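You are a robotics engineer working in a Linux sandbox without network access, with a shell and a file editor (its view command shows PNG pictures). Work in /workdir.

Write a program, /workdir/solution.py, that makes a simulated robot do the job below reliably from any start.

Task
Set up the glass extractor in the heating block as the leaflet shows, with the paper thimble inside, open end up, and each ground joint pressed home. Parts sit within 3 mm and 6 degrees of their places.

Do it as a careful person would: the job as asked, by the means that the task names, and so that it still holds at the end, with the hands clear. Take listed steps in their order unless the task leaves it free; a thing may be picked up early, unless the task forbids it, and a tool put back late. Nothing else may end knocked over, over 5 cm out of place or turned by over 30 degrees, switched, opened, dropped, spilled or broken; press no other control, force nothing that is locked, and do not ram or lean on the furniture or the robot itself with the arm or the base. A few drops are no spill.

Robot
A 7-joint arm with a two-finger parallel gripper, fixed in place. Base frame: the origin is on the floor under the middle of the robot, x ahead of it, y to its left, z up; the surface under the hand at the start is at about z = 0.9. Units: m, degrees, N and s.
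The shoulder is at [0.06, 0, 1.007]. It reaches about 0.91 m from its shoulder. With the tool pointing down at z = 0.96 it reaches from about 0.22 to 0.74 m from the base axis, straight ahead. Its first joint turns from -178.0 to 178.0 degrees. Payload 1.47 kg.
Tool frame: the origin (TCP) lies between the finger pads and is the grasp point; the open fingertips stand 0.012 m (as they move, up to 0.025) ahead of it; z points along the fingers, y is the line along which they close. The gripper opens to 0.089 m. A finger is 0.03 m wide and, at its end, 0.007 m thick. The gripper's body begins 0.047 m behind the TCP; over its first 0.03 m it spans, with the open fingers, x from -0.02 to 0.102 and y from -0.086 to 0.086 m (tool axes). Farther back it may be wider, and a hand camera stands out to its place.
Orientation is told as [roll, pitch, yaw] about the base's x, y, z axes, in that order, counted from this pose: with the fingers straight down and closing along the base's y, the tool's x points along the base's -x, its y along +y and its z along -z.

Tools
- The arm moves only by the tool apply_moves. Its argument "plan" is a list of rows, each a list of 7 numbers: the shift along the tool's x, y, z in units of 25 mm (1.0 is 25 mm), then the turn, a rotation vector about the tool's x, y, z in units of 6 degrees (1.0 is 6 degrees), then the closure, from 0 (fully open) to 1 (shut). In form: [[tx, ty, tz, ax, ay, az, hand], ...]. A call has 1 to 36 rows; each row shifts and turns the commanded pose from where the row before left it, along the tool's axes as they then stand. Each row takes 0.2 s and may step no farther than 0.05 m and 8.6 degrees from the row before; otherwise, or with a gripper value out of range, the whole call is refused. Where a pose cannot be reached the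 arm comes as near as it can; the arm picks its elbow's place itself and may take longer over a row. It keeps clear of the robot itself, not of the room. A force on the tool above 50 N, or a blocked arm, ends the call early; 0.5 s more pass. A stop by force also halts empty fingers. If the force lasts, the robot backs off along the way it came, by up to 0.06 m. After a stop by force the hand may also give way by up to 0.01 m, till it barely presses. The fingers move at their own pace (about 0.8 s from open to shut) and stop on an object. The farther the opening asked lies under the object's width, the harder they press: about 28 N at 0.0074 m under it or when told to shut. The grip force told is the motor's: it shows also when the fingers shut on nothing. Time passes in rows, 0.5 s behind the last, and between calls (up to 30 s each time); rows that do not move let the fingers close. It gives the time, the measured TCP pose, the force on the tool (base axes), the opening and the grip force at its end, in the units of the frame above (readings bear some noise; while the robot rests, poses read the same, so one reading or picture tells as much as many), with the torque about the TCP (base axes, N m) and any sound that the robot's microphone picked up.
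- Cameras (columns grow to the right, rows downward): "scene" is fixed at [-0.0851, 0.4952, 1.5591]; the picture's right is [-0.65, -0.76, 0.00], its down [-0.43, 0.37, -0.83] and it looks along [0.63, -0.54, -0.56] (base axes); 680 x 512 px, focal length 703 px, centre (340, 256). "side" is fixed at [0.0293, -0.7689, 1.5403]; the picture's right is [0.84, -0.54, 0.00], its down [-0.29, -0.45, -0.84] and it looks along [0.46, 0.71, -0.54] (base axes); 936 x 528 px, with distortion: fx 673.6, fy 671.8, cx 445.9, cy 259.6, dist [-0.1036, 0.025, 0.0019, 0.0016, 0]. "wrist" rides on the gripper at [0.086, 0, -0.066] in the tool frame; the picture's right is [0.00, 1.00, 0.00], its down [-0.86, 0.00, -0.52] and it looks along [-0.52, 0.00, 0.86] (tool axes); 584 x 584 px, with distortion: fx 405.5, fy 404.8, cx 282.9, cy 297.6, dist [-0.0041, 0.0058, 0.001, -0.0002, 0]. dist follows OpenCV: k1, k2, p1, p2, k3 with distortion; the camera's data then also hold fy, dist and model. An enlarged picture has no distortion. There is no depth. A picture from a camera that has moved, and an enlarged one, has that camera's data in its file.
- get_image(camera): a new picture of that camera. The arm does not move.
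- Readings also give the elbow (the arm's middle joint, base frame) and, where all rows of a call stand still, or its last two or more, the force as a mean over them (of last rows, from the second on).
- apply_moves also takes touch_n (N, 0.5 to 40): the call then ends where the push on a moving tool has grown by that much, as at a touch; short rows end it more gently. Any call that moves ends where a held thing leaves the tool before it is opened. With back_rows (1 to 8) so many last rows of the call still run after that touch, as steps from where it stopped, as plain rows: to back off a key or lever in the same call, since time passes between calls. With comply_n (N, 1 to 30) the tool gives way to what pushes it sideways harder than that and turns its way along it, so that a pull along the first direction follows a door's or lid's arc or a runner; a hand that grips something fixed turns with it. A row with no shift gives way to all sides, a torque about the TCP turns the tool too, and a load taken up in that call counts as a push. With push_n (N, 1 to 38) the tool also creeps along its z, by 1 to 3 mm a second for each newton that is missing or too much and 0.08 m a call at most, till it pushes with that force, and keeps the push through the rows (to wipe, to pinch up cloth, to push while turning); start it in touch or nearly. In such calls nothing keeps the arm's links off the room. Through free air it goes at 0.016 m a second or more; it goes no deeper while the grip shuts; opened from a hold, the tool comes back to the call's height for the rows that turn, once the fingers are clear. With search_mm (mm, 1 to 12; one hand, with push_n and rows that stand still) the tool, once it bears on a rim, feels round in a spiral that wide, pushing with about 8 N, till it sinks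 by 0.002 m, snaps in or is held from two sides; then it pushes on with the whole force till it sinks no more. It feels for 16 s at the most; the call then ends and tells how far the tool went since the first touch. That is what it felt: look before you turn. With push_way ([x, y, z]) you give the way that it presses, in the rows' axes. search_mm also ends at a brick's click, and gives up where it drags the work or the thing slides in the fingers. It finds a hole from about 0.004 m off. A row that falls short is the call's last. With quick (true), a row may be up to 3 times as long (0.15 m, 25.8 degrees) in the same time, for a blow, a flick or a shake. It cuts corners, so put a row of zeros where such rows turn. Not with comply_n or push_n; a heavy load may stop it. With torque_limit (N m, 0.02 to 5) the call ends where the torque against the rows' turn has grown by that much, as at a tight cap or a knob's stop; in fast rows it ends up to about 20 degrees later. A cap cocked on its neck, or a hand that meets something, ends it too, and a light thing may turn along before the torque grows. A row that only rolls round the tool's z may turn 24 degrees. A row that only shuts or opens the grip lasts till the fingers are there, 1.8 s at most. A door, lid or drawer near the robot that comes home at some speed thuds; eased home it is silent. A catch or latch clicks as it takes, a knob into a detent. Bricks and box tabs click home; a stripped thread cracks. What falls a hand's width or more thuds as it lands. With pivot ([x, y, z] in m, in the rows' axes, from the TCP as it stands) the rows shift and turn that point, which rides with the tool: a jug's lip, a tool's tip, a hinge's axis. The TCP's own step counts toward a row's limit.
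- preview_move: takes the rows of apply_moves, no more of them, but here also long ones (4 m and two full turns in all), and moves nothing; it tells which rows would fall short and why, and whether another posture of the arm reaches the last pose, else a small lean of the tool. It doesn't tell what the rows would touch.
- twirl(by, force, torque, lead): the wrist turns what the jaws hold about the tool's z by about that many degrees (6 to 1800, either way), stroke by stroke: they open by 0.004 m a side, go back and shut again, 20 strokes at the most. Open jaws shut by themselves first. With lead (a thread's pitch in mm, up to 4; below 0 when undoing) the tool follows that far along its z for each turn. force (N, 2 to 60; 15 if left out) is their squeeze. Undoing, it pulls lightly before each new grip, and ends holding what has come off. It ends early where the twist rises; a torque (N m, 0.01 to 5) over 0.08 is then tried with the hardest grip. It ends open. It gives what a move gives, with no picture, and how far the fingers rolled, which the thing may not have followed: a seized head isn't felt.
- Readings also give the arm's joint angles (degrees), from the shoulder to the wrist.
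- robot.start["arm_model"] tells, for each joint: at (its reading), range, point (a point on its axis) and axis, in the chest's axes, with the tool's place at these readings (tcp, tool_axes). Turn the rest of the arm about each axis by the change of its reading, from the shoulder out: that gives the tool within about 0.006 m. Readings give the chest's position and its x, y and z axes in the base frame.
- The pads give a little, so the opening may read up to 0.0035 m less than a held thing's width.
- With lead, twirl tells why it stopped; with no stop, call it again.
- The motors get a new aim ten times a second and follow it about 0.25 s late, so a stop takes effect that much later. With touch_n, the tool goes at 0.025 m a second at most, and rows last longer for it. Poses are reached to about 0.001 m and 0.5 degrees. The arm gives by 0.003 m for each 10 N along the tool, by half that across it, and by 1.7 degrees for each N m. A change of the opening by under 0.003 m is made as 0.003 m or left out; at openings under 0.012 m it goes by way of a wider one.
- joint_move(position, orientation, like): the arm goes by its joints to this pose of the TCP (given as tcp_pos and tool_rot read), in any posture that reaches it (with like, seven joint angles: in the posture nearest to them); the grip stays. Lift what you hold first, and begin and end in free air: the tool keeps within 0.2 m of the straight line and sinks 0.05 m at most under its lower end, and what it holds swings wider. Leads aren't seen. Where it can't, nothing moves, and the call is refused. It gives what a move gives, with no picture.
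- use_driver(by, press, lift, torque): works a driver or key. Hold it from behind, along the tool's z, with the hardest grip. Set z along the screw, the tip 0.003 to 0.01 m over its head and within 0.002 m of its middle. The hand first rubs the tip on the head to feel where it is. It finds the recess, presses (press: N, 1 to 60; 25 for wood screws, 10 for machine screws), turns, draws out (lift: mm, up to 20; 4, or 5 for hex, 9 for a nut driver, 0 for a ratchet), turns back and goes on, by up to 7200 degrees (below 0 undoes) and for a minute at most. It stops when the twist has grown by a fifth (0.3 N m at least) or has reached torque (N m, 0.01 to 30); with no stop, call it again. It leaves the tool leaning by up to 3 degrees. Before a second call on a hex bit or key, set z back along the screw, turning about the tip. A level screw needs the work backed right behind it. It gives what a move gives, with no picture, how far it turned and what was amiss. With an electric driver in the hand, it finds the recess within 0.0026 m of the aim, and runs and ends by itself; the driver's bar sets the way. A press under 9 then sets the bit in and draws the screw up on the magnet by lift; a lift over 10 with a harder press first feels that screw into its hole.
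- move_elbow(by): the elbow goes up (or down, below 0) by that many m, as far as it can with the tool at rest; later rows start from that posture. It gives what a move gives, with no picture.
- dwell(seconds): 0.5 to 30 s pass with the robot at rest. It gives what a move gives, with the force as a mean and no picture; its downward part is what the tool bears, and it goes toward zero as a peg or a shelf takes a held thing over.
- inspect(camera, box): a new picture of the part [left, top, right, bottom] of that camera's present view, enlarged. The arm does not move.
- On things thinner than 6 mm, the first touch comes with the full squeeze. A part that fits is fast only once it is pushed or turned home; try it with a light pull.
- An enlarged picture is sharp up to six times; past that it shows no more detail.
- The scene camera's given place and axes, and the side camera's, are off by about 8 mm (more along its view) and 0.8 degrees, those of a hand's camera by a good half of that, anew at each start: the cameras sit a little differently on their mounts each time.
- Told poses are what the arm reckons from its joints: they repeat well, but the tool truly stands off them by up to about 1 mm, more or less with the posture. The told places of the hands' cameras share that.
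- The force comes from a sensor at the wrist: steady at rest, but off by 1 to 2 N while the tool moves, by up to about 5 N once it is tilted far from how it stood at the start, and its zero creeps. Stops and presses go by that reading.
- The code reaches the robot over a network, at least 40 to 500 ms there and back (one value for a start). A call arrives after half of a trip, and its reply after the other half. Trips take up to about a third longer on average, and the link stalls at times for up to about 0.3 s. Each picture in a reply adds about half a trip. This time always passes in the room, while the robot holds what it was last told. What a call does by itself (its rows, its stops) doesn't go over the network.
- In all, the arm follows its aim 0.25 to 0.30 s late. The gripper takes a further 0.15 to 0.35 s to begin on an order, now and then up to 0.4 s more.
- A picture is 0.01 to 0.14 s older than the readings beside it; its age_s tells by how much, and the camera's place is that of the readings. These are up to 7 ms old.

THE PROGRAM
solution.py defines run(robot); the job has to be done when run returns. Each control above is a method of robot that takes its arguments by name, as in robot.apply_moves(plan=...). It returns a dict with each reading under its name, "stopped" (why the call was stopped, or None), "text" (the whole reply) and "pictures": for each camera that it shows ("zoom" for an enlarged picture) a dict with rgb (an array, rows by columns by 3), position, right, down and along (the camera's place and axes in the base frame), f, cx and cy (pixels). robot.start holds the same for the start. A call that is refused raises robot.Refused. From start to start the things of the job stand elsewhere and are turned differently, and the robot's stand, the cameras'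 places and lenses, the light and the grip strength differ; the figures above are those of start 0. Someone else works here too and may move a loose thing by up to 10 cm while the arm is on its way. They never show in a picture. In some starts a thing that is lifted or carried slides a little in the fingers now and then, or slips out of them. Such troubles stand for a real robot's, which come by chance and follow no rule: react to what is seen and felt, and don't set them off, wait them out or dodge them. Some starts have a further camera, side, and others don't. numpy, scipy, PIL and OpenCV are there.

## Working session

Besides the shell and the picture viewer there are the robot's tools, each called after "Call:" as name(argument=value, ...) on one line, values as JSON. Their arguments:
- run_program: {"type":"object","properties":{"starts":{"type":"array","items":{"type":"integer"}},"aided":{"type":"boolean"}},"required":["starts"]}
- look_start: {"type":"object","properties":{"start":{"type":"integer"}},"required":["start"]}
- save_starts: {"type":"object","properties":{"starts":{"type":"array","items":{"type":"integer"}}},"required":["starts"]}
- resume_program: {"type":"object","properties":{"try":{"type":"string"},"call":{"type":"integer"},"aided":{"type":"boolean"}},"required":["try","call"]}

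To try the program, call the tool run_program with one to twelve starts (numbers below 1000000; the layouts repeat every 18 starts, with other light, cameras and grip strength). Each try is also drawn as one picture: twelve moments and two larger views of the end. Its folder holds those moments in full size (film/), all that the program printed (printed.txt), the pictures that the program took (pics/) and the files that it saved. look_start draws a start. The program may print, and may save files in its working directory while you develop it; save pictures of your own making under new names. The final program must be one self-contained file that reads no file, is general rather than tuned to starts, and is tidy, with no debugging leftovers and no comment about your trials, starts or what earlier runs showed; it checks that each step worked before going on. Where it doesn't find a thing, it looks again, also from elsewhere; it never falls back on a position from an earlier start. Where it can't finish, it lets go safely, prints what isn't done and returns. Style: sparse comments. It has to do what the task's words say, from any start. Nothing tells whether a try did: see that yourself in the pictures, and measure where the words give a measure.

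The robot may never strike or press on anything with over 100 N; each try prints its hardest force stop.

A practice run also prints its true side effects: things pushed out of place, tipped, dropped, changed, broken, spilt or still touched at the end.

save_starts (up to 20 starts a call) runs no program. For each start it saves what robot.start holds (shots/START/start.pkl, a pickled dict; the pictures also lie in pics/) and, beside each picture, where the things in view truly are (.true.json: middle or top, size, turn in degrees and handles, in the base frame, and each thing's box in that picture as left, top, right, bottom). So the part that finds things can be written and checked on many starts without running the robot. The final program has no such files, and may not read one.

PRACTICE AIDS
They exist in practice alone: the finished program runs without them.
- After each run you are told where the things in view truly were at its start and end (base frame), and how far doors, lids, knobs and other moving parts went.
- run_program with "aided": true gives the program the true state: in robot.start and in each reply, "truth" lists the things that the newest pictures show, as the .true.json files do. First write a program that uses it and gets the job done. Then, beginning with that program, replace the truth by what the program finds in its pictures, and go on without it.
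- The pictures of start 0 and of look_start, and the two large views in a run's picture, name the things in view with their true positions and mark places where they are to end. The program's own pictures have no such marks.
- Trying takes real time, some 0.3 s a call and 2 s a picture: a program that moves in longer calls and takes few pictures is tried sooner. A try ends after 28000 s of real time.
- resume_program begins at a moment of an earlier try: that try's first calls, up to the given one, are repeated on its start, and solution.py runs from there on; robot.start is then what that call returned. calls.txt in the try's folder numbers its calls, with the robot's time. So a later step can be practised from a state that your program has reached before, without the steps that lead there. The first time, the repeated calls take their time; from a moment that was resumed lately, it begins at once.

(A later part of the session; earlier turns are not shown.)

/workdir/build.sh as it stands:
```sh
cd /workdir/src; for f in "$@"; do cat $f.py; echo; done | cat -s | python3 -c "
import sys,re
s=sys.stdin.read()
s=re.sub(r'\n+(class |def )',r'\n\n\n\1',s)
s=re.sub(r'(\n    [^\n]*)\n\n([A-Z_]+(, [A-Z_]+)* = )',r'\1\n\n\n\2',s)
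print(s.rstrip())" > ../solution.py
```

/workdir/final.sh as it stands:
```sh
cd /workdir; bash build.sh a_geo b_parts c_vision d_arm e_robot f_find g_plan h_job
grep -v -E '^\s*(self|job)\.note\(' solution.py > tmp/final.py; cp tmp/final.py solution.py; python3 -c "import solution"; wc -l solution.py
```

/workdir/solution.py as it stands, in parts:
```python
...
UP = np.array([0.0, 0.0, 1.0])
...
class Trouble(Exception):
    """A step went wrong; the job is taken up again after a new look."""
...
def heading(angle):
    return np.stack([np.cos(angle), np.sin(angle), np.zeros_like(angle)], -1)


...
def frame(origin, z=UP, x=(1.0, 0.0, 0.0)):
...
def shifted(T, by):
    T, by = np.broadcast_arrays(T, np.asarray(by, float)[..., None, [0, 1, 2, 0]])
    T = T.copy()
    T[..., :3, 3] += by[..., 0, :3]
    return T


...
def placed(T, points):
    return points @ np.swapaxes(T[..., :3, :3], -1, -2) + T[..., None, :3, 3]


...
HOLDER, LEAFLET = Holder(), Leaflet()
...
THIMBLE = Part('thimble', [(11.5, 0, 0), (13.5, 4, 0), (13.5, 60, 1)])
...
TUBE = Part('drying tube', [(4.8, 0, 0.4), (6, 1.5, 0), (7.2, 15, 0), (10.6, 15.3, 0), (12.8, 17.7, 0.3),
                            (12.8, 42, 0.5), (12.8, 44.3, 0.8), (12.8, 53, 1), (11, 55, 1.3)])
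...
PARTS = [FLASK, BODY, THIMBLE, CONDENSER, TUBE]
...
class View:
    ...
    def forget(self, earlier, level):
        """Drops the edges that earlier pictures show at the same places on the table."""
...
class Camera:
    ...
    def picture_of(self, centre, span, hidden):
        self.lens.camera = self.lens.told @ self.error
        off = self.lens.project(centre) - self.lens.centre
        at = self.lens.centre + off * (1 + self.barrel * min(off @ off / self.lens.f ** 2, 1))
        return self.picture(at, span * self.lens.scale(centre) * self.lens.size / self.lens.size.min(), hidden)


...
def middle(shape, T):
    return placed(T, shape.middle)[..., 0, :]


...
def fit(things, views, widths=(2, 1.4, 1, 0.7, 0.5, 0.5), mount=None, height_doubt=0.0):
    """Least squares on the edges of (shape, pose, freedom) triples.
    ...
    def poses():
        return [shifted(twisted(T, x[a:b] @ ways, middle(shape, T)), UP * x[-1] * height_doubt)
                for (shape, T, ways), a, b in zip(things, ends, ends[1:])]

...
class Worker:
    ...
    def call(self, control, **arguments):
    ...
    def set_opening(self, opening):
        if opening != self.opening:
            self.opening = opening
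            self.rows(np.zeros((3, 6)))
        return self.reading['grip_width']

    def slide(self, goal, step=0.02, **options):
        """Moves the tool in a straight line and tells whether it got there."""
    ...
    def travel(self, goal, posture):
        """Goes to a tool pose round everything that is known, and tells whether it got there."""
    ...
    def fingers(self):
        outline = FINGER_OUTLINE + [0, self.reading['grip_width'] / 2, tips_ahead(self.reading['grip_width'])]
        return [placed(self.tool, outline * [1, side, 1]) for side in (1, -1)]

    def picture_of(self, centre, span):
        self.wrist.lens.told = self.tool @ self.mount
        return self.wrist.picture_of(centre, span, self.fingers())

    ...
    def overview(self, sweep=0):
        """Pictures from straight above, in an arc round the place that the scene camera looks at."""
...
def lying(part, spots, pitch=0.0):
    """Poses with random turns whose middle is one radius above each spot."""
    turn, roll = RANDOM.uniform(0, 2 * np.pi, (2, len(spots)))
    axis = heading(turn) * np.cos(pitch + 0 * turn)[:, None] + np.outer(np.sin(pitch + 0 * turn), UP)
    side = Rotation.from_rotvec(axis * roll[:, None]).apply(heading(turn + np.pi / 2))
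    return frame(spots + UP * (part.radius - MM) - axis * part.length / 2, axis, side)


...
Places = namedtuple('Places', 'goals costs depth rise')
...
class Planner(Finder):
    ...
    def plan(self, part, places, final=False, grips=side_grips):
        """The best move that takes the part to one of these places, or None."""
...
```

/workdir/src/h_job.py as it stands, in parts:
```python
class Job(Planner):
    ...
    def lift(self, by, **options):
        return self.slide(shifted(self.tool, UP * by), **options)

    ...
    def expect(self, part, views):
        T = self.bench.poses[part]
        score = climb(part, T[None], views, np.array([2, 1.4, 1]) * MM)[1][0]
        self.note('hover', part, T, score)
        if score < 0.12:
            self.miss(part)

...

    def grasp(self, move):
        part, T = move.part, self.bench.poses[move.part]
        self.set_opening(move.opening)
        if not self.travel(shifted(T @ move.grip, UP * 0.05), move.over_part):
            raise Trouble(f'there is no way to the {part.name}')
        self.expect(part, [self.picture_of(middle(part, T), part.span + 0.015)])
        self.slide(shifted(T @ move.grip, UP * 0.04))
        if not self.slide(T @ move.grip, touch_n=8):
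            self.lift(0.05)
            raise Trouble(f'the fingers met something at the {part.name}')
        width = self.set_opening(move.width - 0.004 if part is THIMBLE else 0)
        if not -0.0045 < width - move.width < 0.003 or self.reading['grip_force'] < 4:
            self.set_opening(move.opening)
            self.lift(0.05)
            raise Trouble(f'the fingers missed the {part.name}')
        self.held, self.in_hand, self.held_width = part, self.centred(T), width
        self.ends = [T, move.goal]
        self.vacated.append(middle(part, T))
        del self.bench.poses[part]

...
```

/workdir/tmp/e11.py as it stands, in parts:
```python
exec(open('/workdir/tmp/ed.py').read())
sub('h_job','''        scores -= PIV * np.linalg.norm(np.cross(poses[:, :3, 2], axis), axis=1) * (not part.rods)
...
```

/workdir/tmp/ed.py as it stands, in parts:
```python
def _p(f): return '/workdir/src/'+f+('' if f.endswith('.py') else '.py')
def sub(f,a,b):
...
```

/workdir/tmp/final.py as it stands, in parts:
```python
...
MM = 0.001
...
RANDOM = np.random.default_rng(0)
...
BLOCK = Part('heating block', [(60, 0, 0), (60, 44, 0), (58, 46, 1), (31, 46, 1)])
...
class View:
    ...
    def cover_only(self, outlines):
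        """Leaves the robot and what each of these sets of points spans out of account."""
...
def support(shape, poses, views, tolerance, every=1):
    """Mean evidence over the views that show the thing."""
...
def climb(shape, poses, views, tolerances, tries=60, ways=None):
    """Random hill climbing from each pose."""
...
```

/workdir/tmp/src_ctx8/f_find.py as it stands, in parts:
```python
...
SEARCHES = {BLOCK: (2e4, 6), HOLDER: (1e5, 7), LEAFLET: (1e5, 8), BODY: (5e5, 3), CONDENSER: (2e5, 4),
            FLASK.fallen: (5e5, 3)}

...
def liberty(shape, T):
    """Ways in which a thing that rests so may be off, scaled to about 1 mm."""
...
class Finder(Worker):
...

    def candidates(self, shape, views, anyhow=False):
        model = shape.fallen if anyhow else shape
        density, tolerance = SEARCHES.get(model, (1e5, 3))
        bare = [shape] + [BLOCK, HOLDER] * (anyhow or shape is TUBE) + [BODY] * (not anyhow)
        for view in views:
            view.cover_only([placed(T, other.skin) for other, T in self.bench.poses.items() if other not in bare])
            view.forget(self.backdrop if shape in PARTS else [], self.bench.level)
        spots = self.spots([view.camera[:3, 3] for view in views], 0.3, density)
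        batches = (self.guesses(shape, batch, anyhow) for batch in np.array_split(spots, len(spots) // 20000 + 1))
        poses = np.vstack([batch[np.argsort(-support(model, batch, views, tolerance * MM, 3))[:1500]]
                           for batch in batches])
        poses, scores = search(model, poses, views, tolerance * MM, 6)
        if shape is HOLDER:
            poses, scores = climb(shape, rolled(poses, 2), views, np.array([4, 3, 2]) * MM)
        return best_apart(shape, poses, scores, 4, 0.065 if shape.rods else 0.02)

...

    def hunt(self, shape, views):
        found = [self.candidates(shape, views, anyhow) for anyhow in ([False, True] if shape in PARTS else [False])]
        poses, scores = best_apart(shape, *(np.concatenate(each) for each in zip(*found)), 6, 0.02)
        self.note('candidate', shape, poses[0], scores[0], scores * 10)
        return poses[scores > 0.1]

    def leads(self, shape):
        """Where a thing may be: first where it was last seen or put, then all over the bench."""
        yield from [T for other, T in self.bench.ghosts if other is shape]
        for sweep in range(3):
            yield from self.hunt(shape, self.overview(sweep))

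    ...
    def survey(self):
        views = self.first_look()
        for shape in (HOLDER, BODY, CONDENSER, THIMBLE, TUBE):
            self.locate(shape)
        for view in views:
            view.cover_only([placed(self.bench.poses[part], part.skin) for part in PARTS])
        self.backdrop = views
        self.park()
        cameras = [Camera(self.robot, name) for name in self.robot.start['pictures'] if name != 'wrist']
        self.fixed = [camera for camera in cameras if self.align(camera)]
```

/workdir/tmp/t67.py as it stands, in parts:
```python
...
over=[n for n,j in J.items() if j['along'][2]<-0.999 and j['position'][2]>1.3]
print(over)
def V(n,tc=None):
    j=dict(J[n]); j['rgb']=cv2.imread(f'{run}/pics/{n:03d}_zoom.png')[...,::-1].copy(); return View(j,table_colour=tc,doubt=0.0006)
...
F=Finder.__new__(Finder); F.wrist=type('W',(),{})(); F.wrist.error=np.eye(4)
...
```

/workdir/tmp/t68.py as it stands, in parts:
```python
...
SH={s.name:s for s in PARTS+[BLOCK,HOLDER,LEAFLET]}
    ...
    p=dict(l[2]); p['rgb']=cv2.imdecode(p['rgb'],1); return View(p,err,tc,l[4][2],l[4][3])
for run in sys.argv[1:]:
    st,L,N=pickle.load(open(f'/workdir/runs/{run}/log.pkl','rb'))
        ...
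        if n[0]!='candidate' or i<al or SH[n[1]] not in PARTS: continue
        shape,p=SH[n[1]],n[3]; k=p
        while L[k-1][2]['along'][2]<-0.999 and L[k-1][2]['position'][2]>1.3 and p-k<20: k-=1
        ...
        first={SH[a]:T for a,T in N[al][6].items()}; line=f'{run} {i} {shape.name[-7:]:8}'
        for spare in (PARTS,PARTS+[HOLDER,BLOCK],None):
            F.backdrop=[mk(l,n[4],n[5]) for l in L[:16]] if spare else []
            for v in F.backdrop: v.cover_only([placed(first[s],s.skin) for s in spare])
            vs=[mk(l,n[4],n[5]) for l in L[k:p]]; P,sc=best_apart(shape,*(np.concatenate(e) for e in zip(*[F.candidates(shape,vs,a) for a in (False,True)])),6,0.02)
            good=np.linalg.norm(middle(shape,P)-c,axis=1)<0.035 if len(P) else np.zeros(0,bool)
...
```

```bash
cd /workdir; sed -n 44,66p src/h_job.py; python3 - <<'EOF'
exec(open('/workdir/tmp/ed.py').read())
import os; os.chdir('/workdir/src')
def rep(f,a,b):
    s=open(f).read(); assert s.count(a)==1,(f,a,s.count(a)); open(f,'w').write(s.replace(a,b))
rep('f_find.py',"def candidates(self, shape, views, anyhow=False):","def candidates(self, shape, views, anyhow=False, backdrop=()):")
rep('f_find.py',"view.forget(self.backdrop if shape in PARTS else [], self.bench.level)","view.forget(backdrop, self.bench.level)")
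rep('f_find.py',"""    def hunt(self, shape, views):
        found = [self.candidates(shape, views, anyhow) for anyhow in ([False, True] if shape in PARTS else [False])]
""","""    def hunt(self, shape, sweep):
        views, loose = self.overview(sweep), shape in PARTS
        # Ignoring the edges that were there at first removes clutter, but also hides a part that lies on the holder.
        backdrop = self.backdrop if loose and sweep != 1 else []
        found = [self.candidates(shape, views, anyhow, backdrop) for anyhow in ([False, True] if loose else [False])]
""")
rep('f_find.py',"self.hunt(shape, self.overview(sweep))","self.hunt(shape, sweep)")
rep('h_job.py',"""        self.expect(part, [self.picture_of(middle(part, T), part.span + 0.015)])
""","""        views = [self.picture_of(middle(part, T), part.span + 0.015)]
        self.expect(part, views)
        # A thimble that is cocked between the pads jumps aside when it is let go, so it is gripped dead centre.
        delicate = part is THIMBLE and move.final
        if delicate:
            T = fit([(part, T, liberty(part, T))], views, (1, 0.7, 0.5)).poses[0]
""")
rep('h_job.py',"""        width = self.set_opening(move.width - 0.004 if part is THIMBLE else 0)
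""","""        squeeze = move.width - 0.004 if part is THIMBLE else 0
        if delicate:
            self.draw_to_middle(squeeze, move.width + 0.003)
        width = self.set_opening(squeeze)
""")
rep('h_job.py',"""    def grasp(self, move):
""","""    def draw_to_middle(self, squeeze, opening):
        """Takes a standing part just off the table and sets it back, midway between the fingers."""
        self.set_opening(squeeze)
        self.lift(0.003)
        self.lift(-0.002)
        self.set_opening(opening)
        self.lift(-0.001)

    def grasp(self, move):
""")
EOF
bash final.sh; awk 'length>120' solution.py; diff solution.py tmp/final_v1.py | grep -c '^[<>]'; cat src/x_drop2.py | cut -c1-200
```

```text
    def grasp(self, move):
        part, T = move.part, self.bench.poses[move.part]
        self.set_opening(move.opening)
        if not self.travel(shifted(T @ move.grip, UP * 0.05), move.over_part):
            raise Trouble(f'there is no way to the {part.name}')
        self.expect(part, [self.picture_of(middle(part, T), part.span + 0.015)])
        self.slide(shifted(T @ move.grip, UP * 0.04))
        if not self.slide(T @ move.grip, touch_n=8):
            self.lift(0.05)
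            raise Trouble(f'the fingers met something at the {part.name}')
        width = self.set_opening(move.width - 0.004 if part is THIMBLE else 0)
        if not -0.0045 < width - move.width < 0.003 or self.reading['grip_force'] < 4:
            self.set_opening(move.opening)
            self.lift(0.05)
            raise Trouble(f'the fingers missed the {part.name}')
        self.held, self.in_hand, self.held_width = part, self.centred(T), width
        self.ends = [T, move.goal]
        self.vacated.append(middle(part, T))
        del self.bench.poses[part]

    def gauge_held(self, doubtful=False):
        """Measures how the part lies in the fingers, and tells how far its foot has moved there."""
        part, T, tool = self.held, self.tool @ self.in_hand, self.tool
1691 solution.py
0
_carry=Job.carry; TODO=[FLASK,THIMBLE,TUBE]
def carry(job,move):
    part=move.part
    if part not in TODO: return _carry(job,move)
    TODO.remove(part); rng=np.random.default_rng(int(abs(job.bench.poses[BLOCK][0,3])*1e5))
    spots,costs=job.free_spots(part,4)
    axis=unit(heading(rng.uniform(0,6.28,12))+UP*(0.5 if part is FLASK else 0.7))
    goals=np.array([frame(s+UP*(0.03 if part is FLASK else 0.05),a,x) for s in spots for a in axis for x in (UP,np.cross(UP,a))])
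    m=job.plan(part,Places(goals,np.repeat(costs,24)+rng.uniform(0,3,len(goals)),0.0,0.045))
    if not m: return _carry(job,move)
    job.grasp(m); job.lift(0.05); job.travel(shifted(m.goal@m.grip,UP*m.rise),m.over_goal); job.slide(m.goal@m.grip)
    job.held=None; job.set_opening(OPEN); job.call('dwell',seconds=2); job.lift(0.06)
    raise Trouble('test drop of the '+part.name)
Job.carry=carry
_next=Job.next_move; ENDS=[THIMBLE,TUBE]
def next_move(job,part):
    T=job.origin=job.bench.poses[part]
    if part in ENDS and not upright(T):
        ENDS.remove(part); m=job.plan(part,job.beds(part,np.cross(UP,T[:3,2])@T[:3,:3]),grips=end_grips)
        if m: return m
    return _next(job,part)
Job.next_move=next_move  File "<stdin>", line 31
    ""","""    def draw_to_middle(self, squeeze, opening):
        ^^^^^^^^^^^^^^^^^^^^^^^^^^^^^^^^^^^^^^^^^^^^^^^^^^
SyntaxError: invalid syntax. Perhaps you forgot a comma?
```

```bash
cd /workdir; cat > tmp/e1.py <<'EOF'
import os; os.chdir('/workdir/src')
def rep(f,a,b):
    s=open(f).read(); assert s.count(a)==1,(f,a,s.count(a)); open(f,'w').write(s.replace(a,b))
rep('f_find.py',"def candidates(self, shape, views, anyhow=False):","def candidates(self, shape, views, anyhow=False, backdrop=()):")
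rep('f_find.py',"view.forget(self.backdrop if shape in PARTS else [], self.bench.level)","view.forget(backdrop, self.bench.level)")
rep('f_find.py','''    def hunt(self, shape, views):
        found = [self.candidates(shape, views, anyhow) for anyhow in ([False, True] if shape in PARTS else [False])]
''','''    def hunt(self, shape, sweep):
        views, loose = self.overview(sweep), shape in PARTS
        # Ignoring the edges that were there at first removes clutter, but also hides a part that lies on the holder.
        backdrop = self.backdrop if loose and sweep != 1 else []
        found = [self.candidates(shape, views, anyhow, backdrop) for anyhow in ([False, True] if loose else [False])]
''')
rep('f_find.py',"self.hunt(shape, self.overview(sweep))","self.hunt(shape, sweep)")
rep('h_job.py','''        self.expect(part, [self.picture_of(middle(part, T), part.span + 0.015)])
''','''        views = [self.picture_of(middle(part, T), part.span + 0.015)]
        self.expect(part, views)
        # A thimble that is cocked between the pads jumps aside when it is let go, so it is gripped dead centre.
        delicate = part is THIMBLE and move.final
        if delicate:
            T = fit([(part, T, liberty(part, T))], views, (1, 0.7, 0.5)).poses[0]
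''')
rep('h_job.py','''        width = self.set_opening(move.width - 0.004 if part is THIMBLE else 0)
''','''        squeeze = move.width - 0.004 if part is THIMBLE else 0
        if delicate:
            self.draw_to_middle(squeeze, move.width + 0.003)
        width = self.set_opening(squeeze)
''')
rep('h_job.py','''    def grasp(self, move):
''','''    def draw_to_middle(self, squeeze, opening):
        """Takes a standing part just off the table and sets it back, midway between the fingers."""
        self.set_opening(squeeze)
        self.lift(0.003)
        self.lift(-0.002)
        self.set_opening(opening)
        self.lift(-0.001)

    def grasp(self, move):
''')
EOF
python3 tmp/e1.py; bash final.sh; awk 'length>120' solution.py; diff solution.py tmp/final_v1.py | grep -c '^[<>]'; cp solution.py tmp/final_v2.py
cat > src/x_ontop.py <<'EOF'
_carry=Job.carry; TODO=[THIMBLE,TUBE]
def carry(job,move):
    part=move.part
    if part not in TODO: return _carry(job,move)
    TODO.remove(part); H=job.bench.poses[HOLDER]; rng=np.random.default_rng(int(abs(H[0,3])*1e5))
    spots=placed(H,np.array([[x,0,0.036+part.radius+0.002] for x in ((-0.04,0.0,0.035) if part is THIMBLE else (-0.045,0.0,0.04))]))
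    axis=heading(rng.uniform(0,6.28,12))
    goals=np.array([frame(s-a*part.length/2,a,x) for s in spots for a in axis for x in (UP,np.cross(UP,a))])
    m=job.plan(part,Places(goals,rng.uniform(0,3,len(goals)),0.0,0.045))
    if not m: print('no test plan'); return _carry(job,move)
    job.grasp(m); job.lift(0.05); job.travel(shifted(m.goal@m.grip,UP*m.rise),m.over_goal); job.slide(m.goal@m.grip,touch_n=4)
    job.held=None; job.set_opening(m.opening); job.call('dwell',seconds=2); job.lift(0.06)
    raise Trouble('test drop of the '+part.name)
Job.carry=carry
EOF
bash build.sh a_geo b_parts c_vision d_arm e_robot f_find g_plan h_job x_ontop x_dev; python3 -c "import solution"
```

```text
1710 solution.py
33
```

Call:
run_program(starts=[8,2,12,16], aided=true)

```text
start 8: the program ran to its end; ended at 682 s after 421 calls; force stops 0; side effects: none; picture: runs/043_start8/film.png
truly, at the start (base frame, m): heating block middle [0.509, 0.129, 0.923], turned 94.0 degrees; extraction flask middle [0.462, 0.275, 0.942], turned 127.0 degrees; paper thimble middle [0.54, 0.317, 0.93], turned -2.0 degrees; extractor body middle [0.447, -0.086, 0.918], turned -13.0 degrees; coil condenser middle [0.634, -0.177, 0.915], turned -172.0 degrees; drying tube middle [0.566, -0.226, 0.948], turned -85.0 degrees; glassware holder middle [0.559, -0.146, 0.918], turned -85.0 degrees
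truly, at the end (base frame, m): heating block middle [0.509, 0.129, 0.923], turned 94.0 degrees; extraction flask middle [0.509, 0.128, 0.956], turned 115.0 degrees; paper thimble middle [0.509, 0.128, 1.041], turned -33.0 degrees; extractor body middle [0.509, 0.132, 1.037], turned 94.0 degrees; coil condenser middle [0.497, 0.127, 1.135], turned 94.0 degrees; drying tube middle [0.509, 0.128, 1.207], turned -40.0 degrees
truly, parts that move: jet pump knob turns from 0 (shut) to 180 (open) degrees: 0 at the start, 0 to 0 on the way, 0 at the end
no test plan
Setback: the condenser slipped out of the fingers.
no test plan
The extractor is set up.

start 2: the program ran to its end; ended at 655 s after 358 calls; force stops 0; side effects: none; picture: runs/043_start2/film.png
truly, at the start (base frame, m): heating block middle [0.469, -0.04, 0.923], turned -84.0 degrees; extraction flask middle [0.552, 0.178, 0.942], turned 158.0 degrees; paper thimble middle [0.609, 0.048, 0.93], turned 4.0 degrees; extractor body middle [0.681, -0.066, 0.918], turned 8.0 degrees; coil condenser middle [0.69, -0.261, 0.915], turned -14.0 degrees; drying tube middle [0.595, -0.239, 0.948], turned -90.0 degrees; glassware holder middle [0.595, -0.159, 0.918], turned -90.0 degrees
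truly, at the end (base frame, m): heating block middle [0.469, -0.04, 0.923], turned -84.0 degrees; extraction flask middle [0.469, -0.04, 0.956], turned 129.0 degrees; paper thimble middle [0.468, -0.041, 1.041], turned -10.0 degrees; extractor body middle [0.47, -0.044, 1.037], turned -84.0 degrees; coil condenser middle [0.482, -0.039, 1.135], turned -84.0 degrees; drying tube middle [0.469, -0.04, 1.207], turned -75.0 degrees
truly, parts that move: jet pump knob turns from 0 (shut) to 180 (open) degrees: 0 at the start, 0 to 0 on the way, 0 at the end
no test plan
no test plan
The extractor is set up.

start 12: the program ran to its end; ended at 800 s after 524 calls; force stops 0; side effects: none; picture: runs/043_start12/film.png
truly, at the start (base frame, m): heating block middle [0.538, 0.044, 0.923], turned -129.0 degrees; extraction flask middle [0.612, 0.22, 0.942], turned -130.0 degrees; paper thimble middle [0.489, 0.353, 0.93], turned -126.0 degrees; extractor body middle [0.594, -0.3, 0.918], turned 139.0 degrees; coil condenser middle [0.46, -0.175, 0.915], turned 40.0 degrees; drying tube middle [0.514, -0.32, 0.948], turned -105.0 degrees; glassware holder middle [0.534, -0.243, 0.918], turned -105.0 degrees
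truly, at the end (base frame, m): heating block middle [0.538, 0.044, 0.923], turned -129.0 degrees; extraction flask middle [0.538, 0.044, 0.956], turned -68.0 degrees; paper thimble middle [0.539, 0.045, 1.041], turned -151.0 degrees; extractor body middle [0.536, 0.041, 1.037], turned -129.0 degrees; coil condenser middle [0.548, 0.036, 1.135], turned -129.0 degrees; drying tube middle [0.538, 0.044, 1.207], turned -60.0 degrees
truly, parts that move: jet pump knob turns from 0 (shut) to 180 (open) degrees: 0 at the start, 0 to 0 on the way, 0 at the end
Setback: the flask slipped out of the fingers.
no test plan
no test plan
The extractor is set up.

start 16: the program ran to its end; ended at 982 s after 549 calls; force stops 0; side effects: none; picture: runs/043_start16/film.png
truly, at the start (base frame, m): heating block middle [0.571, 0.134, 0.923], turned 169.0 degrees; extraction flask middle [0.542, 0.268, 0.942], turned -25.0 degrees; paper thimble middle [0.412, 0.108, 0.93], turned 155.0 degrees; extractor body middle [0.438, -0.008, 0.918], turned -74.0 degrees; coil condenser middle [0.654, -0.165, 0.915], turned -13.0 degrees; drying tube middle [0.55, -0.21, 0.948], turned -90.0 degrees; glassware holder middle [0.55, -0.13, 0.918], turned -90.0 degrees
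truly, at the end (base frame, m): heating block middle [0.571, 0.134, 0.923], turned 169.0 degrees; extraction flask middle [0.57, 0.135, 0.956], turned -45.0 degrees; paper thimble middle [0.571, 0.134, 1.041], turned -54.0 degrees; extractor body middle [0.566, 0.135, 1.037], turned 169.0 degrees; coil condenser middle [0.567, 0.122, 1.135], turned 168.0 degrees; drying tube middle [0.57, 0.135, 1.207], turned -39.0 degrees
Setback: the extractor body slipped out of the fingers.
Setback: test drop of the thimble.
no test plan
The extractor is set up.
```

```bash
cd /workdir; cp tmp/final_v1.py solution.py; for d in runs/043*; do echo "== $d"; sed -n '/test drop/,$p' $d/log.txt | grep "trouble\|candidate\|confirm \(thimble\|tube\)\|move \(thimble\|tube\)" | cut -c1-125 | head -26; done
```

```text
== runs/043_start12
== runs/043_start16
47 t471 p93 trouble block  test drop of the thimble
52 t557 p109 confirm tube e[0.7 0.3 0.9] tilt 0.0/0 2.25
53 t577 p125 candidate thimble e[ 1.5  0.6 -0.3] tilt 88.6/91 0.35 [3.5 2.5 1.  0.9 0.  0. ]
54 t607 p127 confirm thimble e[1.3 0.6 0.3] tilt 90.5/91 1.42
55 t607 p127 move thimble  a75^ s63 w27 c4.8 to [0.436 0.065 0.9  ]
60 t651 p136 confirm thimble e[0.4 0.6 0.4] tilt 0.0/0 2.02
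61 t651 p136 move thimble  a60^ s73 w27 c3.5 to [0.571 0.135 1.056]
66 t698 p144 confirm thimble e[0.8 0.6 0.4] tilt 0.0/0 1.74
85 t907 p179 confirm tube e[0.8 0.5 0.9] tilt 0.0/0 2.23
86 t907 p179 move tube  a15^ s55 w26 c1.7 to [0.571 0.135 1.179]
90 t954 p185 confirm tube e[ 0.6 -0.3 -0.1] tilt 0.0/0 2.09
== runs/043_start2
== runs/043_start8
```

```bash
cd /workdir; cp tmp/final_v2.py solution.py; python3 - <<'EOF'
s=open('tmp/t67.py').read().split("g=lying(THIMBLE,np.array")[0]
s+='''
for k,sw in enumerate(sweeps):
    vs=[V(n,tc) for n in sw]
    for v in vs: v.camera=v.told@err
    F.overview=lambda sweep: vs
    for _ in range(3 if k==1 else 1): print(k,[int(1000*np.linalg.norm(middle(THIMBLE,T)-c)) for T in F.hunt(THIMBLE,k)])
'''
exec(s)
EOF
bash final.sh; cmp solution.py tmp/final_v2.py && echo final_v2
```

```text
[3, 4, 6, 7, 9, 10, 11, 12, 15, 16, 17, 18, 20, 21, 22, 23, 161, 162, 163, 164, 166, 167, 168, 169, 171, 172, 173, 174, 176, 177, 178, 179, 191, 192, 193, 194, 196, 197, 198, 199, 201, 202, 203, 204, 206, 207, 208, 209, 211, 212, 213, 214, 252, 253, 254, 255, 257, 258, 259, 260, 262, 263, 264, 265, 267, 268, 269, 270]
0 []
1 [584, 529, 716, 465, 618]
1 [285, 717, 583, 693]
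1 [530, 717, 584, 420]
2 [649, 651, 454, 453, 423]
1710 solution.py
final_v2
```

```bash
cd /workdir; python3 - <<'EOF'
s=open('tmp/t67.py').read().split("g=lying(THIMBLE,np.array")[0].replace("print(over)\n","")
s+='''
P0={p:F.candidates(p,[V(n,tc) for n in []] or first)[0][0] for p in []}
outl=[placed(T,s.skin) for s,T in F.bench.poses.items() if s in PARTS]+[placed(frame(np.array([.54,.317,.9])),THIMBLE.skin)]
g=lying(THIMBLE,np.array([.570,-.145,.936])+RANDOM.normal(size=(4000,3))*[.002,.002,0])
for name,extra in (('spare',[placed(F.bench.poses[s],s.skin) for s in (HOLDER,BLOCK)]),('none',None)):
    for v in first: v.cover_only(outl+(extra or []))
    for k,sw in enumerate(sweeps):
        vs=[V(n,tc) for n in sw]
        for v in vs: v.camera=v.told@err
        for _ in range(2):
            P,sc=F.candidates(THIMBLE,vs,True,first if extra else [])
            print(name,k,[(int(1000*np.linalg.norm(middle(THIMBLE,T)-c)),round(float(s),2)) for T,s in zip(P,sc)],end=' ')
        s3=support(THIMBLE.fallen,g,vs,3*MM,3); print('TRUE coarse %.2f fine %.2f'%(s3.max(),climb(THIMBLE.fallen,g[np.argsort(-s3)[:6]],vs,np.array([2.7,1.8,1.3,1,.9])*MM)[1].max()))
'''
exec(s)
EOF
```

```text
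spare 0 [(47, 0.17), (47, 0.17), (50, 0.15), (46, 0.15)] spare 0 [(2, 0.17), (1, 0.14), (60, 0.12), (76, 0.12)] TRUE coarse 0.18 fine 0.23
spare 1 [(717, 0.28), (720, 0.25), (696, 0.25), (623, 0.22)] spare 1 [(715, 0.29), (694, 0.26), (718, 0.25), (626, 0.22)] TRUE coarse 0.19 fine 0.19
spare 2 [(651, 0.31), (653, 0.27), (2, 0.26), (453, 0.23)] spare 2 [(648, 0.31), (651, 0.27), (3, 0.26), (455, 0.24)] TRUE coarse 0.20 fine 0.25
none 0 [(622, 0.29), (449, 0.27), (470, 0.26), (625, 0.26)] none 0 [(622, 0.29), (448, 0.28), (470, 0.26), (626, 0.26)] TRUE coarse 0.19 fine 0.24
none 1 [(530, 0.3), (583, 0.29), (717, 0.28), (420, 0.27)] none 1 [(530, 0.3), (716, 0.29), (583, 0.29), (420, 0.26)] TRUE coarse 0.20 fine 0.22
none 2 [(458, 0.36), (420, 0.34), (452, 0.33), (420, 0.32)] none 2 [(457, 0.36), (451, 0.33), (420, 0.32), (419, 0.32)] TRUE coarse 0.23 fine 0.26
```

```bash
cd /workdir; python3 - <<'EOF'
s=open('tmp/t68.py').read()
s=s.replace("for run in sys.argv[1:]:","for run in ['031_start2']:").replace("        shape,p=SH","        if i!=int(sys.argv[1]): continue\n        shape,p=SH")
s=s.replace("(PARTS,PARTS+[HOLDER,BLOCK],None)","[PARTS]*5+[PARTS+[HOLDER,BLOCK]]*5").replace("F.candidates(shape,vs,a) for a in (False,True)","F.candidates(shape,vs,a,F.backdrop) for a in (True,)")
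open('tmp/t72.py','w').write(s)
EOF
timeout 560 python3 tmp/t72.py 27 > tmp/o1.txt 2>&1 & timeout 560 python3 tmp/t72.py 115 > tmp/o2.txt 2>&1; wait; cat tmp/o1.txt tmp/o2.txt
```

```text
031_start2 27 flask    | 0 0.26 f 0.20 | - 0.00 f 0.18 | 0 0.26 f 0.18 | 0 0.27 f 0.17 | - 0.00 f 0.21 | 0 0.27 f 0.22 | 0 0.27 f 0.22 | - 0.00 f 0.22 | 0 0.27 f 0.22 | - 0.00 f 0.22
031_start2 115 thimble  | - 0.00 f 0.16 | 0 0.29 f 0.15 | 0 0.29 f 0.15 | - 0.00 f 0.15 | 0 0.29 f 0.14 | 0 0.30 f 0.18 | - 0.00 f 0.18 | 0 0.29 f 0.17 | 0 0.29 f 0.18 | 0 0.30 f 0.17
```

```bash
cd /workdir; cp tmp/src_ctx8/f_find.py src/f_find.py; cat > tmp/e2.py <<'EOF'
import os; os.chdir('/workdir/src')
def rep(f,a,b):
    s=open(f).read(); assert s.count(a)==1,(f,a,s.count(a)); open(f,'w').write(s.replace(a,b))
rep('f_find.py',"view.cover_only([placed(self.bench.poses[part], part.skin) for part in PARTS])","view.cover_only([placed(T, shape.skin) for shape, T in self.bench.poses.items() if shape is not LEAFLET])")
rep('f_find.py',"FLASK.fallen: (5e5, 3)}","FLASK.fallen: (5e5, 3), THIMBLE.fallen: (4e5, 3), TUBE.fallen: (3e5, 3)}")
EOF
python3 tmp/e2.py; bash final.sh; awk 'length>120' solution.py; diff solution.py tmp/final_v1.py; cp solution.py tmp/final_v2.py
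sed -i 's/F.candidates(shape,vs,a,F.backdrop)/F.candidates(shape,vs,a)/; s/\[PARTS\]\*5+\[PARTS+\[HOLDER,BLOCK\]\]\*5/[PARTS+[HOLDER,BLOCK]]*6/' tmp/t72.py
(time timeout 560 python3 tmp/t72.py 115) > tmp/o2.txt 2>&1 &
python3 - <<'EOF'
s=open('tmp/t67.py').read().split("g=lying(THIMBLE,np.array")[0].replace("print(over)\n","")
s+='''
for v in first: v.cover_only([placed(T,s.skin) for s,T in F.bench.poses.items() if s is not LEAFLET]+[placed(frame(np.array([.54,.317,.9])),THIMBLE.skin)])
for k,sw in enumerate(sweeps):
    vs=[V(n,tc) for n in sw]
    for v in vs: v.camera=v.told@err
    print(k,*[[int(1000*np.linalg.norm(middle(THIMBLE,T)-c)) for T in F.hunt(THIMBLE,vs)] for _ in range(3)])
'''
exec(s)
EOF
wait; cat tmp/o2.txt
```

```text
1707 solution.py
962c962
<             FLASK.fallen: (5e5, 3), THIMBLE.fallen: (4e5, 3), TUBE.fallen: (3e5, 3)}
---
>             FLASK.fallen: (5e5, 3)}
1237c1237
<             view.cover_only([placed(T, shape.skin) for shape, T in self.bench.poses.items() if shape is not LEAFLET])
---
>             view.cover_only([placed(self.bench.poses[part], part.skin) for part in PARTS])
1438,1445d1437
<     def draw_to_middle(self, squeeze, opening):
<         """Takes a standing part just off the table and sets it back, midway between the fingers."""
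<         self.set_opening(squeeze)
<         self.lift(0.003)
<         self.lift(-0.002)
<         self.set_opening(opening)
<         self.lift(-0.001)
< 
1451,1456c1443
<         views = [self.picture_of(middle(part, T), part.span + 0.015)]
<         self.expect(part, views)
<         # A thimble that is cocked between the pads jumps aside when it is let go, so it is gripped dead centre.
<         delicate = part is THIMBLE and move.final
<         if delicate:
<             T = fit([(part, T, liberty(part, T))], views, (1, 0.7, 0.5)).poses[0]
---
>         self.expect(part, [self.picture_of(middle(part, T), part.span + 0.015)])
1461,1464c1448
<         squeeze = move.width - 0.004 if part is THIMBLE else 0
<         if delicate:
<             self.draw_to_middle(squeeze, move.width + 0.003)
<         width = self.set_opening(squeeze)
---
>         width = self.set_opening(move.width - 0.004 if part is THIMBLE else 0)
0 [3, 1, 74, 67] [3, 50, 1, 49] [2, 51, 1, 52]
1 [715, 692, 720, 627] [716, 719, 695, 624] [716, 720, 694, 623]
2 [648, 652, 0, 454, 424] [648, 651, 2, 453, 424] [646, 652, 2, 453, 424]
031_start2 115 thimble  | 0 0.29 f 0.20 | 0 0.29 f 0.21 | 0 0.30 f 0.22 | 0 0.29 f 0.20 | 0 0.30 f 0.20 | 0 0.30 f 0.20

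real	1m43.316s
user	1m39.103s
sys	0m0.630s
```

Call:
run_program(starts=[92,93,94,95,96,97,98,99,100,101,102,103], aided=false)

```text
start 92: the program ran to its end; ended at 805 s after 414 calls; force stops 0; side effects: none; picture: runs/044_start92/film.png
truly, at the start (base frame, m): heating block middle [0.469, -0.04, 0.923], turned -84.0 degrees; extraction flask middle [0.552, 0.178, 0.942], turned 158.0 degrees; paper thimble middle [0.609, 0.048, 0.93], turned 4.0 degrees; extractor body middle [0.681, -0.066, 0.918], turned 8.0 degrees; coil condenser middle [0.69, -0.261, 0.915], turned -14.0 degrees; drying tube middle [0.595, -0.239, 0.948], turned -90.0 degrees; glassware holder middle [0.595, -0.159, 0.918], turned -90.0 degrees
truly, at the end (base frame, m): heating block middle [0.469, -0.04, 0.923], turned -84.0 degrees; extraction flask middle [0.469, -0.04, 0.956], turned 123.0 degrees; paper thimble middle [0.469, -0.041, 1.041], turned -4.0 degrees; extractor body middle [0.469, -0.044, 1.037], turned -85.0 degrees; coil condenser middle [0.481, -0.039, 1.135], turned -86.0 degrees; drying tube middle [0.469, -0.04, 1.207], turned -75.0 degrees
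truly, parts that move: jet pump knob turns from 0 (shut) to 180 (open) degrees: 0 at the start, 0 to 0 on the way, 0 at the end
Setback: the condenser slipped out of the fingers.
The extractor is set up.

start 93: the program ran to its end; ended at 1040 s after 819 calls; force stops 0; side effects: none; picture: runs/044_start93/film.png
truly, at the start (base frame, m): heating block middle [0.372, -0.404, 0.923], turned -107.0 degrees; extraction flask middle [0.46, -0.251, 0.942], turned 115.0 degrees; paper thimble middle [0.563, -0.326, 0.93], turned 175.0 degrees; extractor body middle [0.114, -0.769, 0.918], turned -58.0 degrees; coil condenser middle [-0.015, -0.675, 0.915], turned -74.0 degrees; drying tube middle [0.072, -0.691, 0.948], turned -155.0 degrees
truly, at the end (base frame, m): heating block middle [0.372, -0.404, 0.923], turned -107.0 degrees; extraction flask middle [0.46, -0.251, 0.942], turned 115.0 degrees; paper thimble middle [0.563, -0.326, 0.93], turned 175.0 degrees; extractor body middle [0.114, -0.769, 0.918], turned -58.0 degrees; coil condenser middle [-0.015, -0.675, 0.915], turned -74.0 degrees; drying tube middle [0.072, -0.691, 0.948], turned -155.0 degrees
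Setback: the block, the holder or the leaflet is nowhere to be seen.
Setback: the block, the holder or the leaflet is nowhere to be seen.
Setback: the block, the holder or the leaflet is nowhere to be seen.
Setback: the block, the holder or the leaflet is nowhere to be seen.
Setback: the block, the holder or the leaflet is nowhere to be seen.
Setback: the block, the holder or the leaflet is nowhere to be seen.
Setback: the block, the holder or the leaflet is nowhere to be seen.
Setback: the block, the holder or the leaflet is nowhere to be seen.
Setback: the block, the holder or the leaflet is nowhere to be seen.
Setback: the block, the holder or the leaflet is nowhere to be seen.
Setback: the block, the holder or the leaflet is nowhere to be seen.
Setback: the block, the holder or the leaflet is nowhere to be seen.
Not done: the flask is not in its place; the extractor body is not in its place; the thimble is not in its place; the condenser is not in its place; the drying tube is not in its place.

start 94: the program ran to its end; ended at 549 s after 353 calls; force stops 0; side effects: none; picture: runs/044_start94/film.png
truly, at the start (base frame, m): heating block middle [0.412, -0.156, 0.923], turned -95.0 degrees; extraction flask middle [0.541, 0.031, 0.942], turned -99.0 degrees; paper thimble middle [0.597, 0.161, 0.93], turned -41.0 degrees; extractor body middle [0.526, 0.147, 0.918], turned 179.0 degrees; coil condenser middle [0.638, -0.112, 0.915], turned -3.0 degrees; drying tube middle [0.538, -0.292, 0.948], turned -93.0 degrees
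truly, at the end (base frame, m): heating block middle [0.412, -0.156, 0.923], turned -95.0 degrees; extraction flask middle [0.411, -0.155, 0.956], turned -129.0 degrees; paper thimble middle [0.411, -0.155, 1.041], turned -81.0 degrees; extractor body middle [0.411, -0.159, 1.037], turned -95.0 degrees; coil condenser middle [0.424, -0.157, 1.135], turned -96.0 degrees; drying tube middle [0.411, -0.155, 1.207], turned -78.0 degrees
The extractor is set up.

start 95: the program ran to its end; ended at 593 s after 361 calls; force stops 0; side effects: none; picture: runs/044_start95/film.png
truly, at the start (base frame, m): heating block middle [0.411, -0.041, 0.923], turned 151.0 degrees; extraction flask middle [0.548, -0.099, 0.942], turned -138.0 degrees; paper thimble middle [0.457, 0.121, 0.93], turned 85.0 degrees; extractor body middle [0.38, -0.384, 0.918], turned 156.0 degrees; coil condenser middle [0.364, -0.235, 0.915], turned 118.0 degrees; drying tube middle [0.527, -0.408, 0.948], turned -100.0 degrees; glassware holder middle [0.541, -0.329, 0.918], turned -100.0 degrees
truly, at the end (base frame, m): heating block middle [0.411, -0.041, 0.923], turned 151.0 degrees; extraction flask middle [0.41, -0.04, 0.956], turned -137.0 degrees; paper thimble middle [0.408, -0.041, 1.041], turned 47.0 degrees; extractor body middle [0.407, -0.038, 1.037], turned 151.0 degrees; coil condenser middle [0.404, -0.051, 1.135], turned 151.0 degrees; drying tube middle [0.41, -0.04, 1.207], turned -70.0 degrees
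The extractor is set up.

start 96: the program ran to its end; ended at 657 s after 420 calls; force stops 0; side effects: none; picture: runs/044_start96/film.png
truly, at the start (base frame, m): heating block middle [0.497, 0.102, 0.923], turned 101.0 degrees; extraction flask middle [0.429, 0.259, 0.942], turned -133.0 degrees; paper thimble middle [0.369, 0.138, 0.93], turned 6.0 degrees; extractor body middle [0.397, -0.286, 0.918], turned 133.0 degrees; coil condenser middle [0.307, -0.262, 0.923], turned -5.0 degrees; drying tube middle [0.371, -0.211, 0.948], turned -82.0 degrees; leaflet middle [0.725, 0.237, 1.033], turned -95.0 degrees
truly, at the end (base frame, m): heating block middle [0.497, 0.102, 0.923], turned 101.0 degrees; extraction flask middle [0.497, 0.102, 0.956], turned -148.0 degrees; paper thimble middle [0.497, 0.101, 1.041], turned 2.0 degrees; extractor body middle [0.496, 0.105, 1.037], turned 101.0 degrees; coil condenser middle [0.485, 0.099, 1.135], turned 101.0 degrees; drying tube middle [0.497, 0.102, 1.207], turned -37.0 degrees
Setback: the extractor body slipped out of the fingers.
The extractor is set up.

start 97: the program ran to its end; ended at 629 s after 361 calls; force stops 0; side effects: none; picture: runs/044_start97/film.png
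truly, at the start (base frame, m): heating block middle [0.503, 0.036, 0.923], turned 116.0 degrees; extraction flask middle [0.536, 0.162, 0.942], turned -3.0 degrees; paper thimble middle [0.606, 0.219, 0.93], turned 70.0 degrees; extractor body middle [0.46, -0.125, 0.918], turned 150.0 degrees; coil condenser middle [0.454, -0.206, 0.929], turned -86.0 degrees; drying tube middle [0.576, -0.292, 0.948], turned -93.0 degrees
truly, at the end (base frame, m): heating block middle [0.503, 0.036, 0.923], turned 116.0 degrees; extraction flask middle [0.502, 0.037, 0.956], turned -18.0 degrees; paper thimble middle [0.502, 0.036, 1.041], turned 56.0 degrees; extractor body middle [0.5, 0.04, 1.037], turned 116.0 degrees; coil condenser middle [0.491, 0.031, 1.135], turned 116.0 degrees; drying tube middle [0.502, 0.037, 1.207], turned -63.0 degrees
truly, parts that move: jet pump knob turns from 0 (shut) to 180 (open) degrees: 0 at the start, 0 to 0 on the way, 0 at the end
The extractor is set up.

start 98: the program ran to its end; ended at 671 s after 347 calls; force stops 0; side effects: none; picture: runs/044_start98/film.png
truly, at the start (base frame, m): heating block middle [0.509, 0.129, 0.923], turned 94.0 degrees; extraction flask middle [0.462, 0.275, 0.942], turned 127.0 degrees; paper thimble middle [0.54, 0.317, 0.93], turned -2.0 degrees; extractor body middle [0.447, -0.086, 0.918], turned -13.0 degrees; coil condenser middle [0.634, -0.177, 0.915], turned -172.0 degrees; drying tube middle [0.566, -0.226, 0.948], turned -85.0 degrees
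truly, at the end (base frame, m): heating block middle [0.509, 0.129, 0.923], turned 94.0 degrees; extraction flask middle [0.509, 0.128, 0.956], turned 112.0 degrees; paper thimble middle [0.51, 0.129, 1.041], turned -5.0 degrees; extractor body middle [0.509, 0.132, 1.037], turned 94.0 degrees; coil condenser middle [0.497, 0.127, 1.135], turned 93.0 degrees; drying tube middle [0.509, 0.128, 1.207], turned -40.0 degrees
truly, parts that move: jet pump knob turns from 0 (shut) to 180 (open) degrees: 0 at the start, 0 to 0 on the way, 0 at the end
The extractor is set up.

start 99: the program ran to its end; ended at 706 s after 368 calls; force stops 0; side effects: none; picture: runs/044_start99/film.png
truly, at the start (base frame, m): heating block middle [0.586, 0.079, 0.923], turned -107.0 degrees; extraction flask middle [0.457, 0.034, 0.942], turned -4.0 degrees; paper thimble middle [0.61, 0.362, 0.93], turned -116.0 degrees; extractor body middle [0.707, -0.287, 0.918], turned -65.0 degrees; coil condenser middle [0.473, 0.123, 0.915], turned -89.0 degrees; drying tube middle [0.63, -0.217, 0.948], turned -89.0 degrees
truly, at the end (base frame, m): heating block middle [0.586, 0.079, 0.923], turned -107.0 degrees; extraction flask middle [0.585, 0.078, 0.956], turned -3.0 degrees; paper thimble middle [0.586, 0.08, 1.041], turned -140.0 degrees; extractor body middle [0.584, 0.074, 1.037], turned -105.0 degrees; coil condenser middle [0.597, 0.075, 1.135], turned -106.0 degrees; drying tube middle [0.585, 0.078, 1.207], turned -59.0 degrees
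The extractor is set up.

start 100: the program ran to its end; ended at 1097 s after 592 calls; force stops 0; side effects: none; picture: runs/044_start100/film.png
truly, at the start (base frame, m): heating block middle [0.544, 0.027, 0.923], turned -13.0 degrees; extraction flask middle [0.575, 0.197, 0.942], turned -39.0 degrees; paper thimble middle [0.473, 0.182, 0.93], turned -30.0 degrees; extractor body middle [0.383, -0.148, 0.917], turned -13.0 degrees; coil condenser middle [0.485, -0.346, 0.918], turned 69.0 degrees; drying tube middle [0.428, -0.283, 0.948], turned -99.0 degrees; glassware holder middle [0.441, -0.204, 0.918], turned -99.0 degrees
truly, at the end (base frame, m): heating block middle [0.587, 0.062, 0.923], turned -15.0 degrees; extraction flask middle [0.588, 0.063, 0.956], turned -168.0 degrees; paper thimble middle [0.586, 0.064, 1.041], turned -16.0 degrees; extractor body middle [0.591, 0.062, 1.037], turned -14.0 degrees; coil condenser middle [0.59, 0.075, 1.135], turned -13.0 degrees; drying tube middle [0.588, 0.063, 1.207], turned -54.0 degrees
Setback: the heating block is no longer in its place.
Setback: the fingers met something at the extractor body.
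Setback: the fingers met something at the extractor body.
The extractor is set up.

start 101: the program ran to its end; ended at 651 s after 344 calls; force stops 0; side effects: none; picture: runs/044_start101/film.png
truly, at the start (base frame, m): heating block middle [0.47, 0.011, 0.923], turned -107.0 degrees; extraction flask middle [0.597, 0.24, 0.942], turned 119.0 degrees; paper thimble middle [0.582, -0.051, 0.93], turned -88.0 degrees; extractor body middle [0.481, 0.213, 0.918], turned 118.0 degrees; coil condenser middle [0.617, 0.03, 0.915], turned -61.0 degrees; drying tube middle [0.542, -0.31, 0.948], turned -97.0 degrees
truly, at the end (base frame, m): heating block middle [0.47, 0.011, 0.923], turned -107.0 degrees; extraction flask middle [0.471, 0.01, 0.956], turned 89.0 degrees; paper thimble middle [0.47, 0.01, 1.041], turned -82.0 degrees; extractor body middle [0.47, 0.007, 1.037], turned -107.0 degrees; coil condenser middle [0.483, 0.007, 1.135], turned -106.0 degrees; drying tube middle [0.471, 0.01, 1.207], turned -66.0 degrees
The extractor is set up.

start 102: the program ran to its end; ended at 680 s after 431 calls; force stops 0; side effects: none; picture: runs/044_start102/film.png
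truly, at the start (base frame, m): heating block middle [0.538, 0.044, 0.923], turned -129.0 degrees; extraction flask middle [0.612, 0.22, 0.942], turned -130.0 degrees; paper thimble middle [0.489, 0.353, 0.93], turned -126.0 degrees; extractor body middle [0.594, -0.3, 0.918], turned 139.0 degrees; coil condenser middle [0.46, -0.175, 0.915], turned 40.0 degrees; drying tube middle [0.514, -0.32, 0.948], turned -105.0 degrees
truly, at the end (base frame, m): heating block middle [0.538, 0.044, 0.923], turned -129.0 degrees; extraction flask middle [0.539, 0.045, 0.956], turned -145.0 degrees; paper thimble middle [0.54, 0.045, 1.041], turned -161.0 degrees; extractor body middle [0.536, 0.042, 1.037], turned -128.0 degrees; coil condenser middle [0.548, 0.037, 1.135], turned -129.0 degrees; drying tube middle [0.539, 0.045, 1.207], turned 83.0 degrees
truly, parts that move: jet pump knob turns from 0 (shut) to 180 (open) degrees: 0 at the start, 0 to 0 on the way, 0 at the end
Setback: the drying tube has slid too far in the fingers.
The extractor is set up.

start 103: the program ran to its end; ended at 845 s after 505 calls; force stops 0; side effects: none; picture: runs/044_start103/film.png
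truly, at the start (base frame, m): heating block middle [0.472, 0.169, 0.923], turned 10.0 degrees; extraction flask middle [0.574, 0.31, 0.942], turned 86.0 degrees; paper thimble middle [0.491, 0.298, 0.93], turned 27.0 degrees; extractor body middle [0.572, -0.28, 0.918], turned 61.0 degrees; coil condenser middle [0.541, 0.015, 0.915], turned -143.0 degrees; drying tube middle [0.553, -0.195, 0.948], turned -69.0 degrees; glassware holder middle [0.524, -0.12, 0.918], turned -69.0 degrees
truly, at the end (base frame, m): heating block middle [0.472, 0.169, 0.923], turned 10.0 degrees; extraction flask middle [0.471, 0.169, 0.956], turned 69.0 degrees; paper thimble middle [0.471, 0.168, 1.041], turned 19.0 degrees; extractor body middle [0.475, 0.169, 1.037], turned 9.0 degrees; coil condenser middle [0.469, 0.181, 1.135], turned 10.0 degrees; drying tube middle [0.471, 0.169, 1.207], turned -25.0 degrees
truly, parts that move: jet pump knob turns from 0 (shut) to 180 (open) degrees: 0 at the start, 0 to 0 on the way, 0 at the end
Setback: the extractor body slipped out of the fingers.
The extractor is set up.
```

```bash
cd /workdir; cat > tmp/t73.py <<'EOF'
import sys,glob,json,numpy as np,cv2
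run=sys.argv[1]; fs=sorted(glob.glob(f'/workdir/runs/{run}/pics/*zoom.png'))[:int(sys.argv[2])]
ims=[]
for k in range(0,len(fs),4):
    t=[cv2.resize(cv2.imread(f),(146,146),interpolation=cv2.INTER_AREA) for f in fs[k:k+4]]
    ims.append(np.hstack([np.vstack(t[:2]),np.vstack(t[2:])]))
s=cv2.imread(f'/workdir/runs/{run}/pics/000_scene.png'); ims.append(cv2.resize(s,(292,292),interpolation=cv2.INTER_AREA))
while len(ims)%5: ims.append(0*ims[0])
cv2.imwrite('/workdir/tmp/a.png',np.vstack([np.hstack(ims[k:k+5]) for k in range(0,len(ims),5)]))
EOF
python3 tmp/t73.py 044_start93 36
```

```text
(no output)
```

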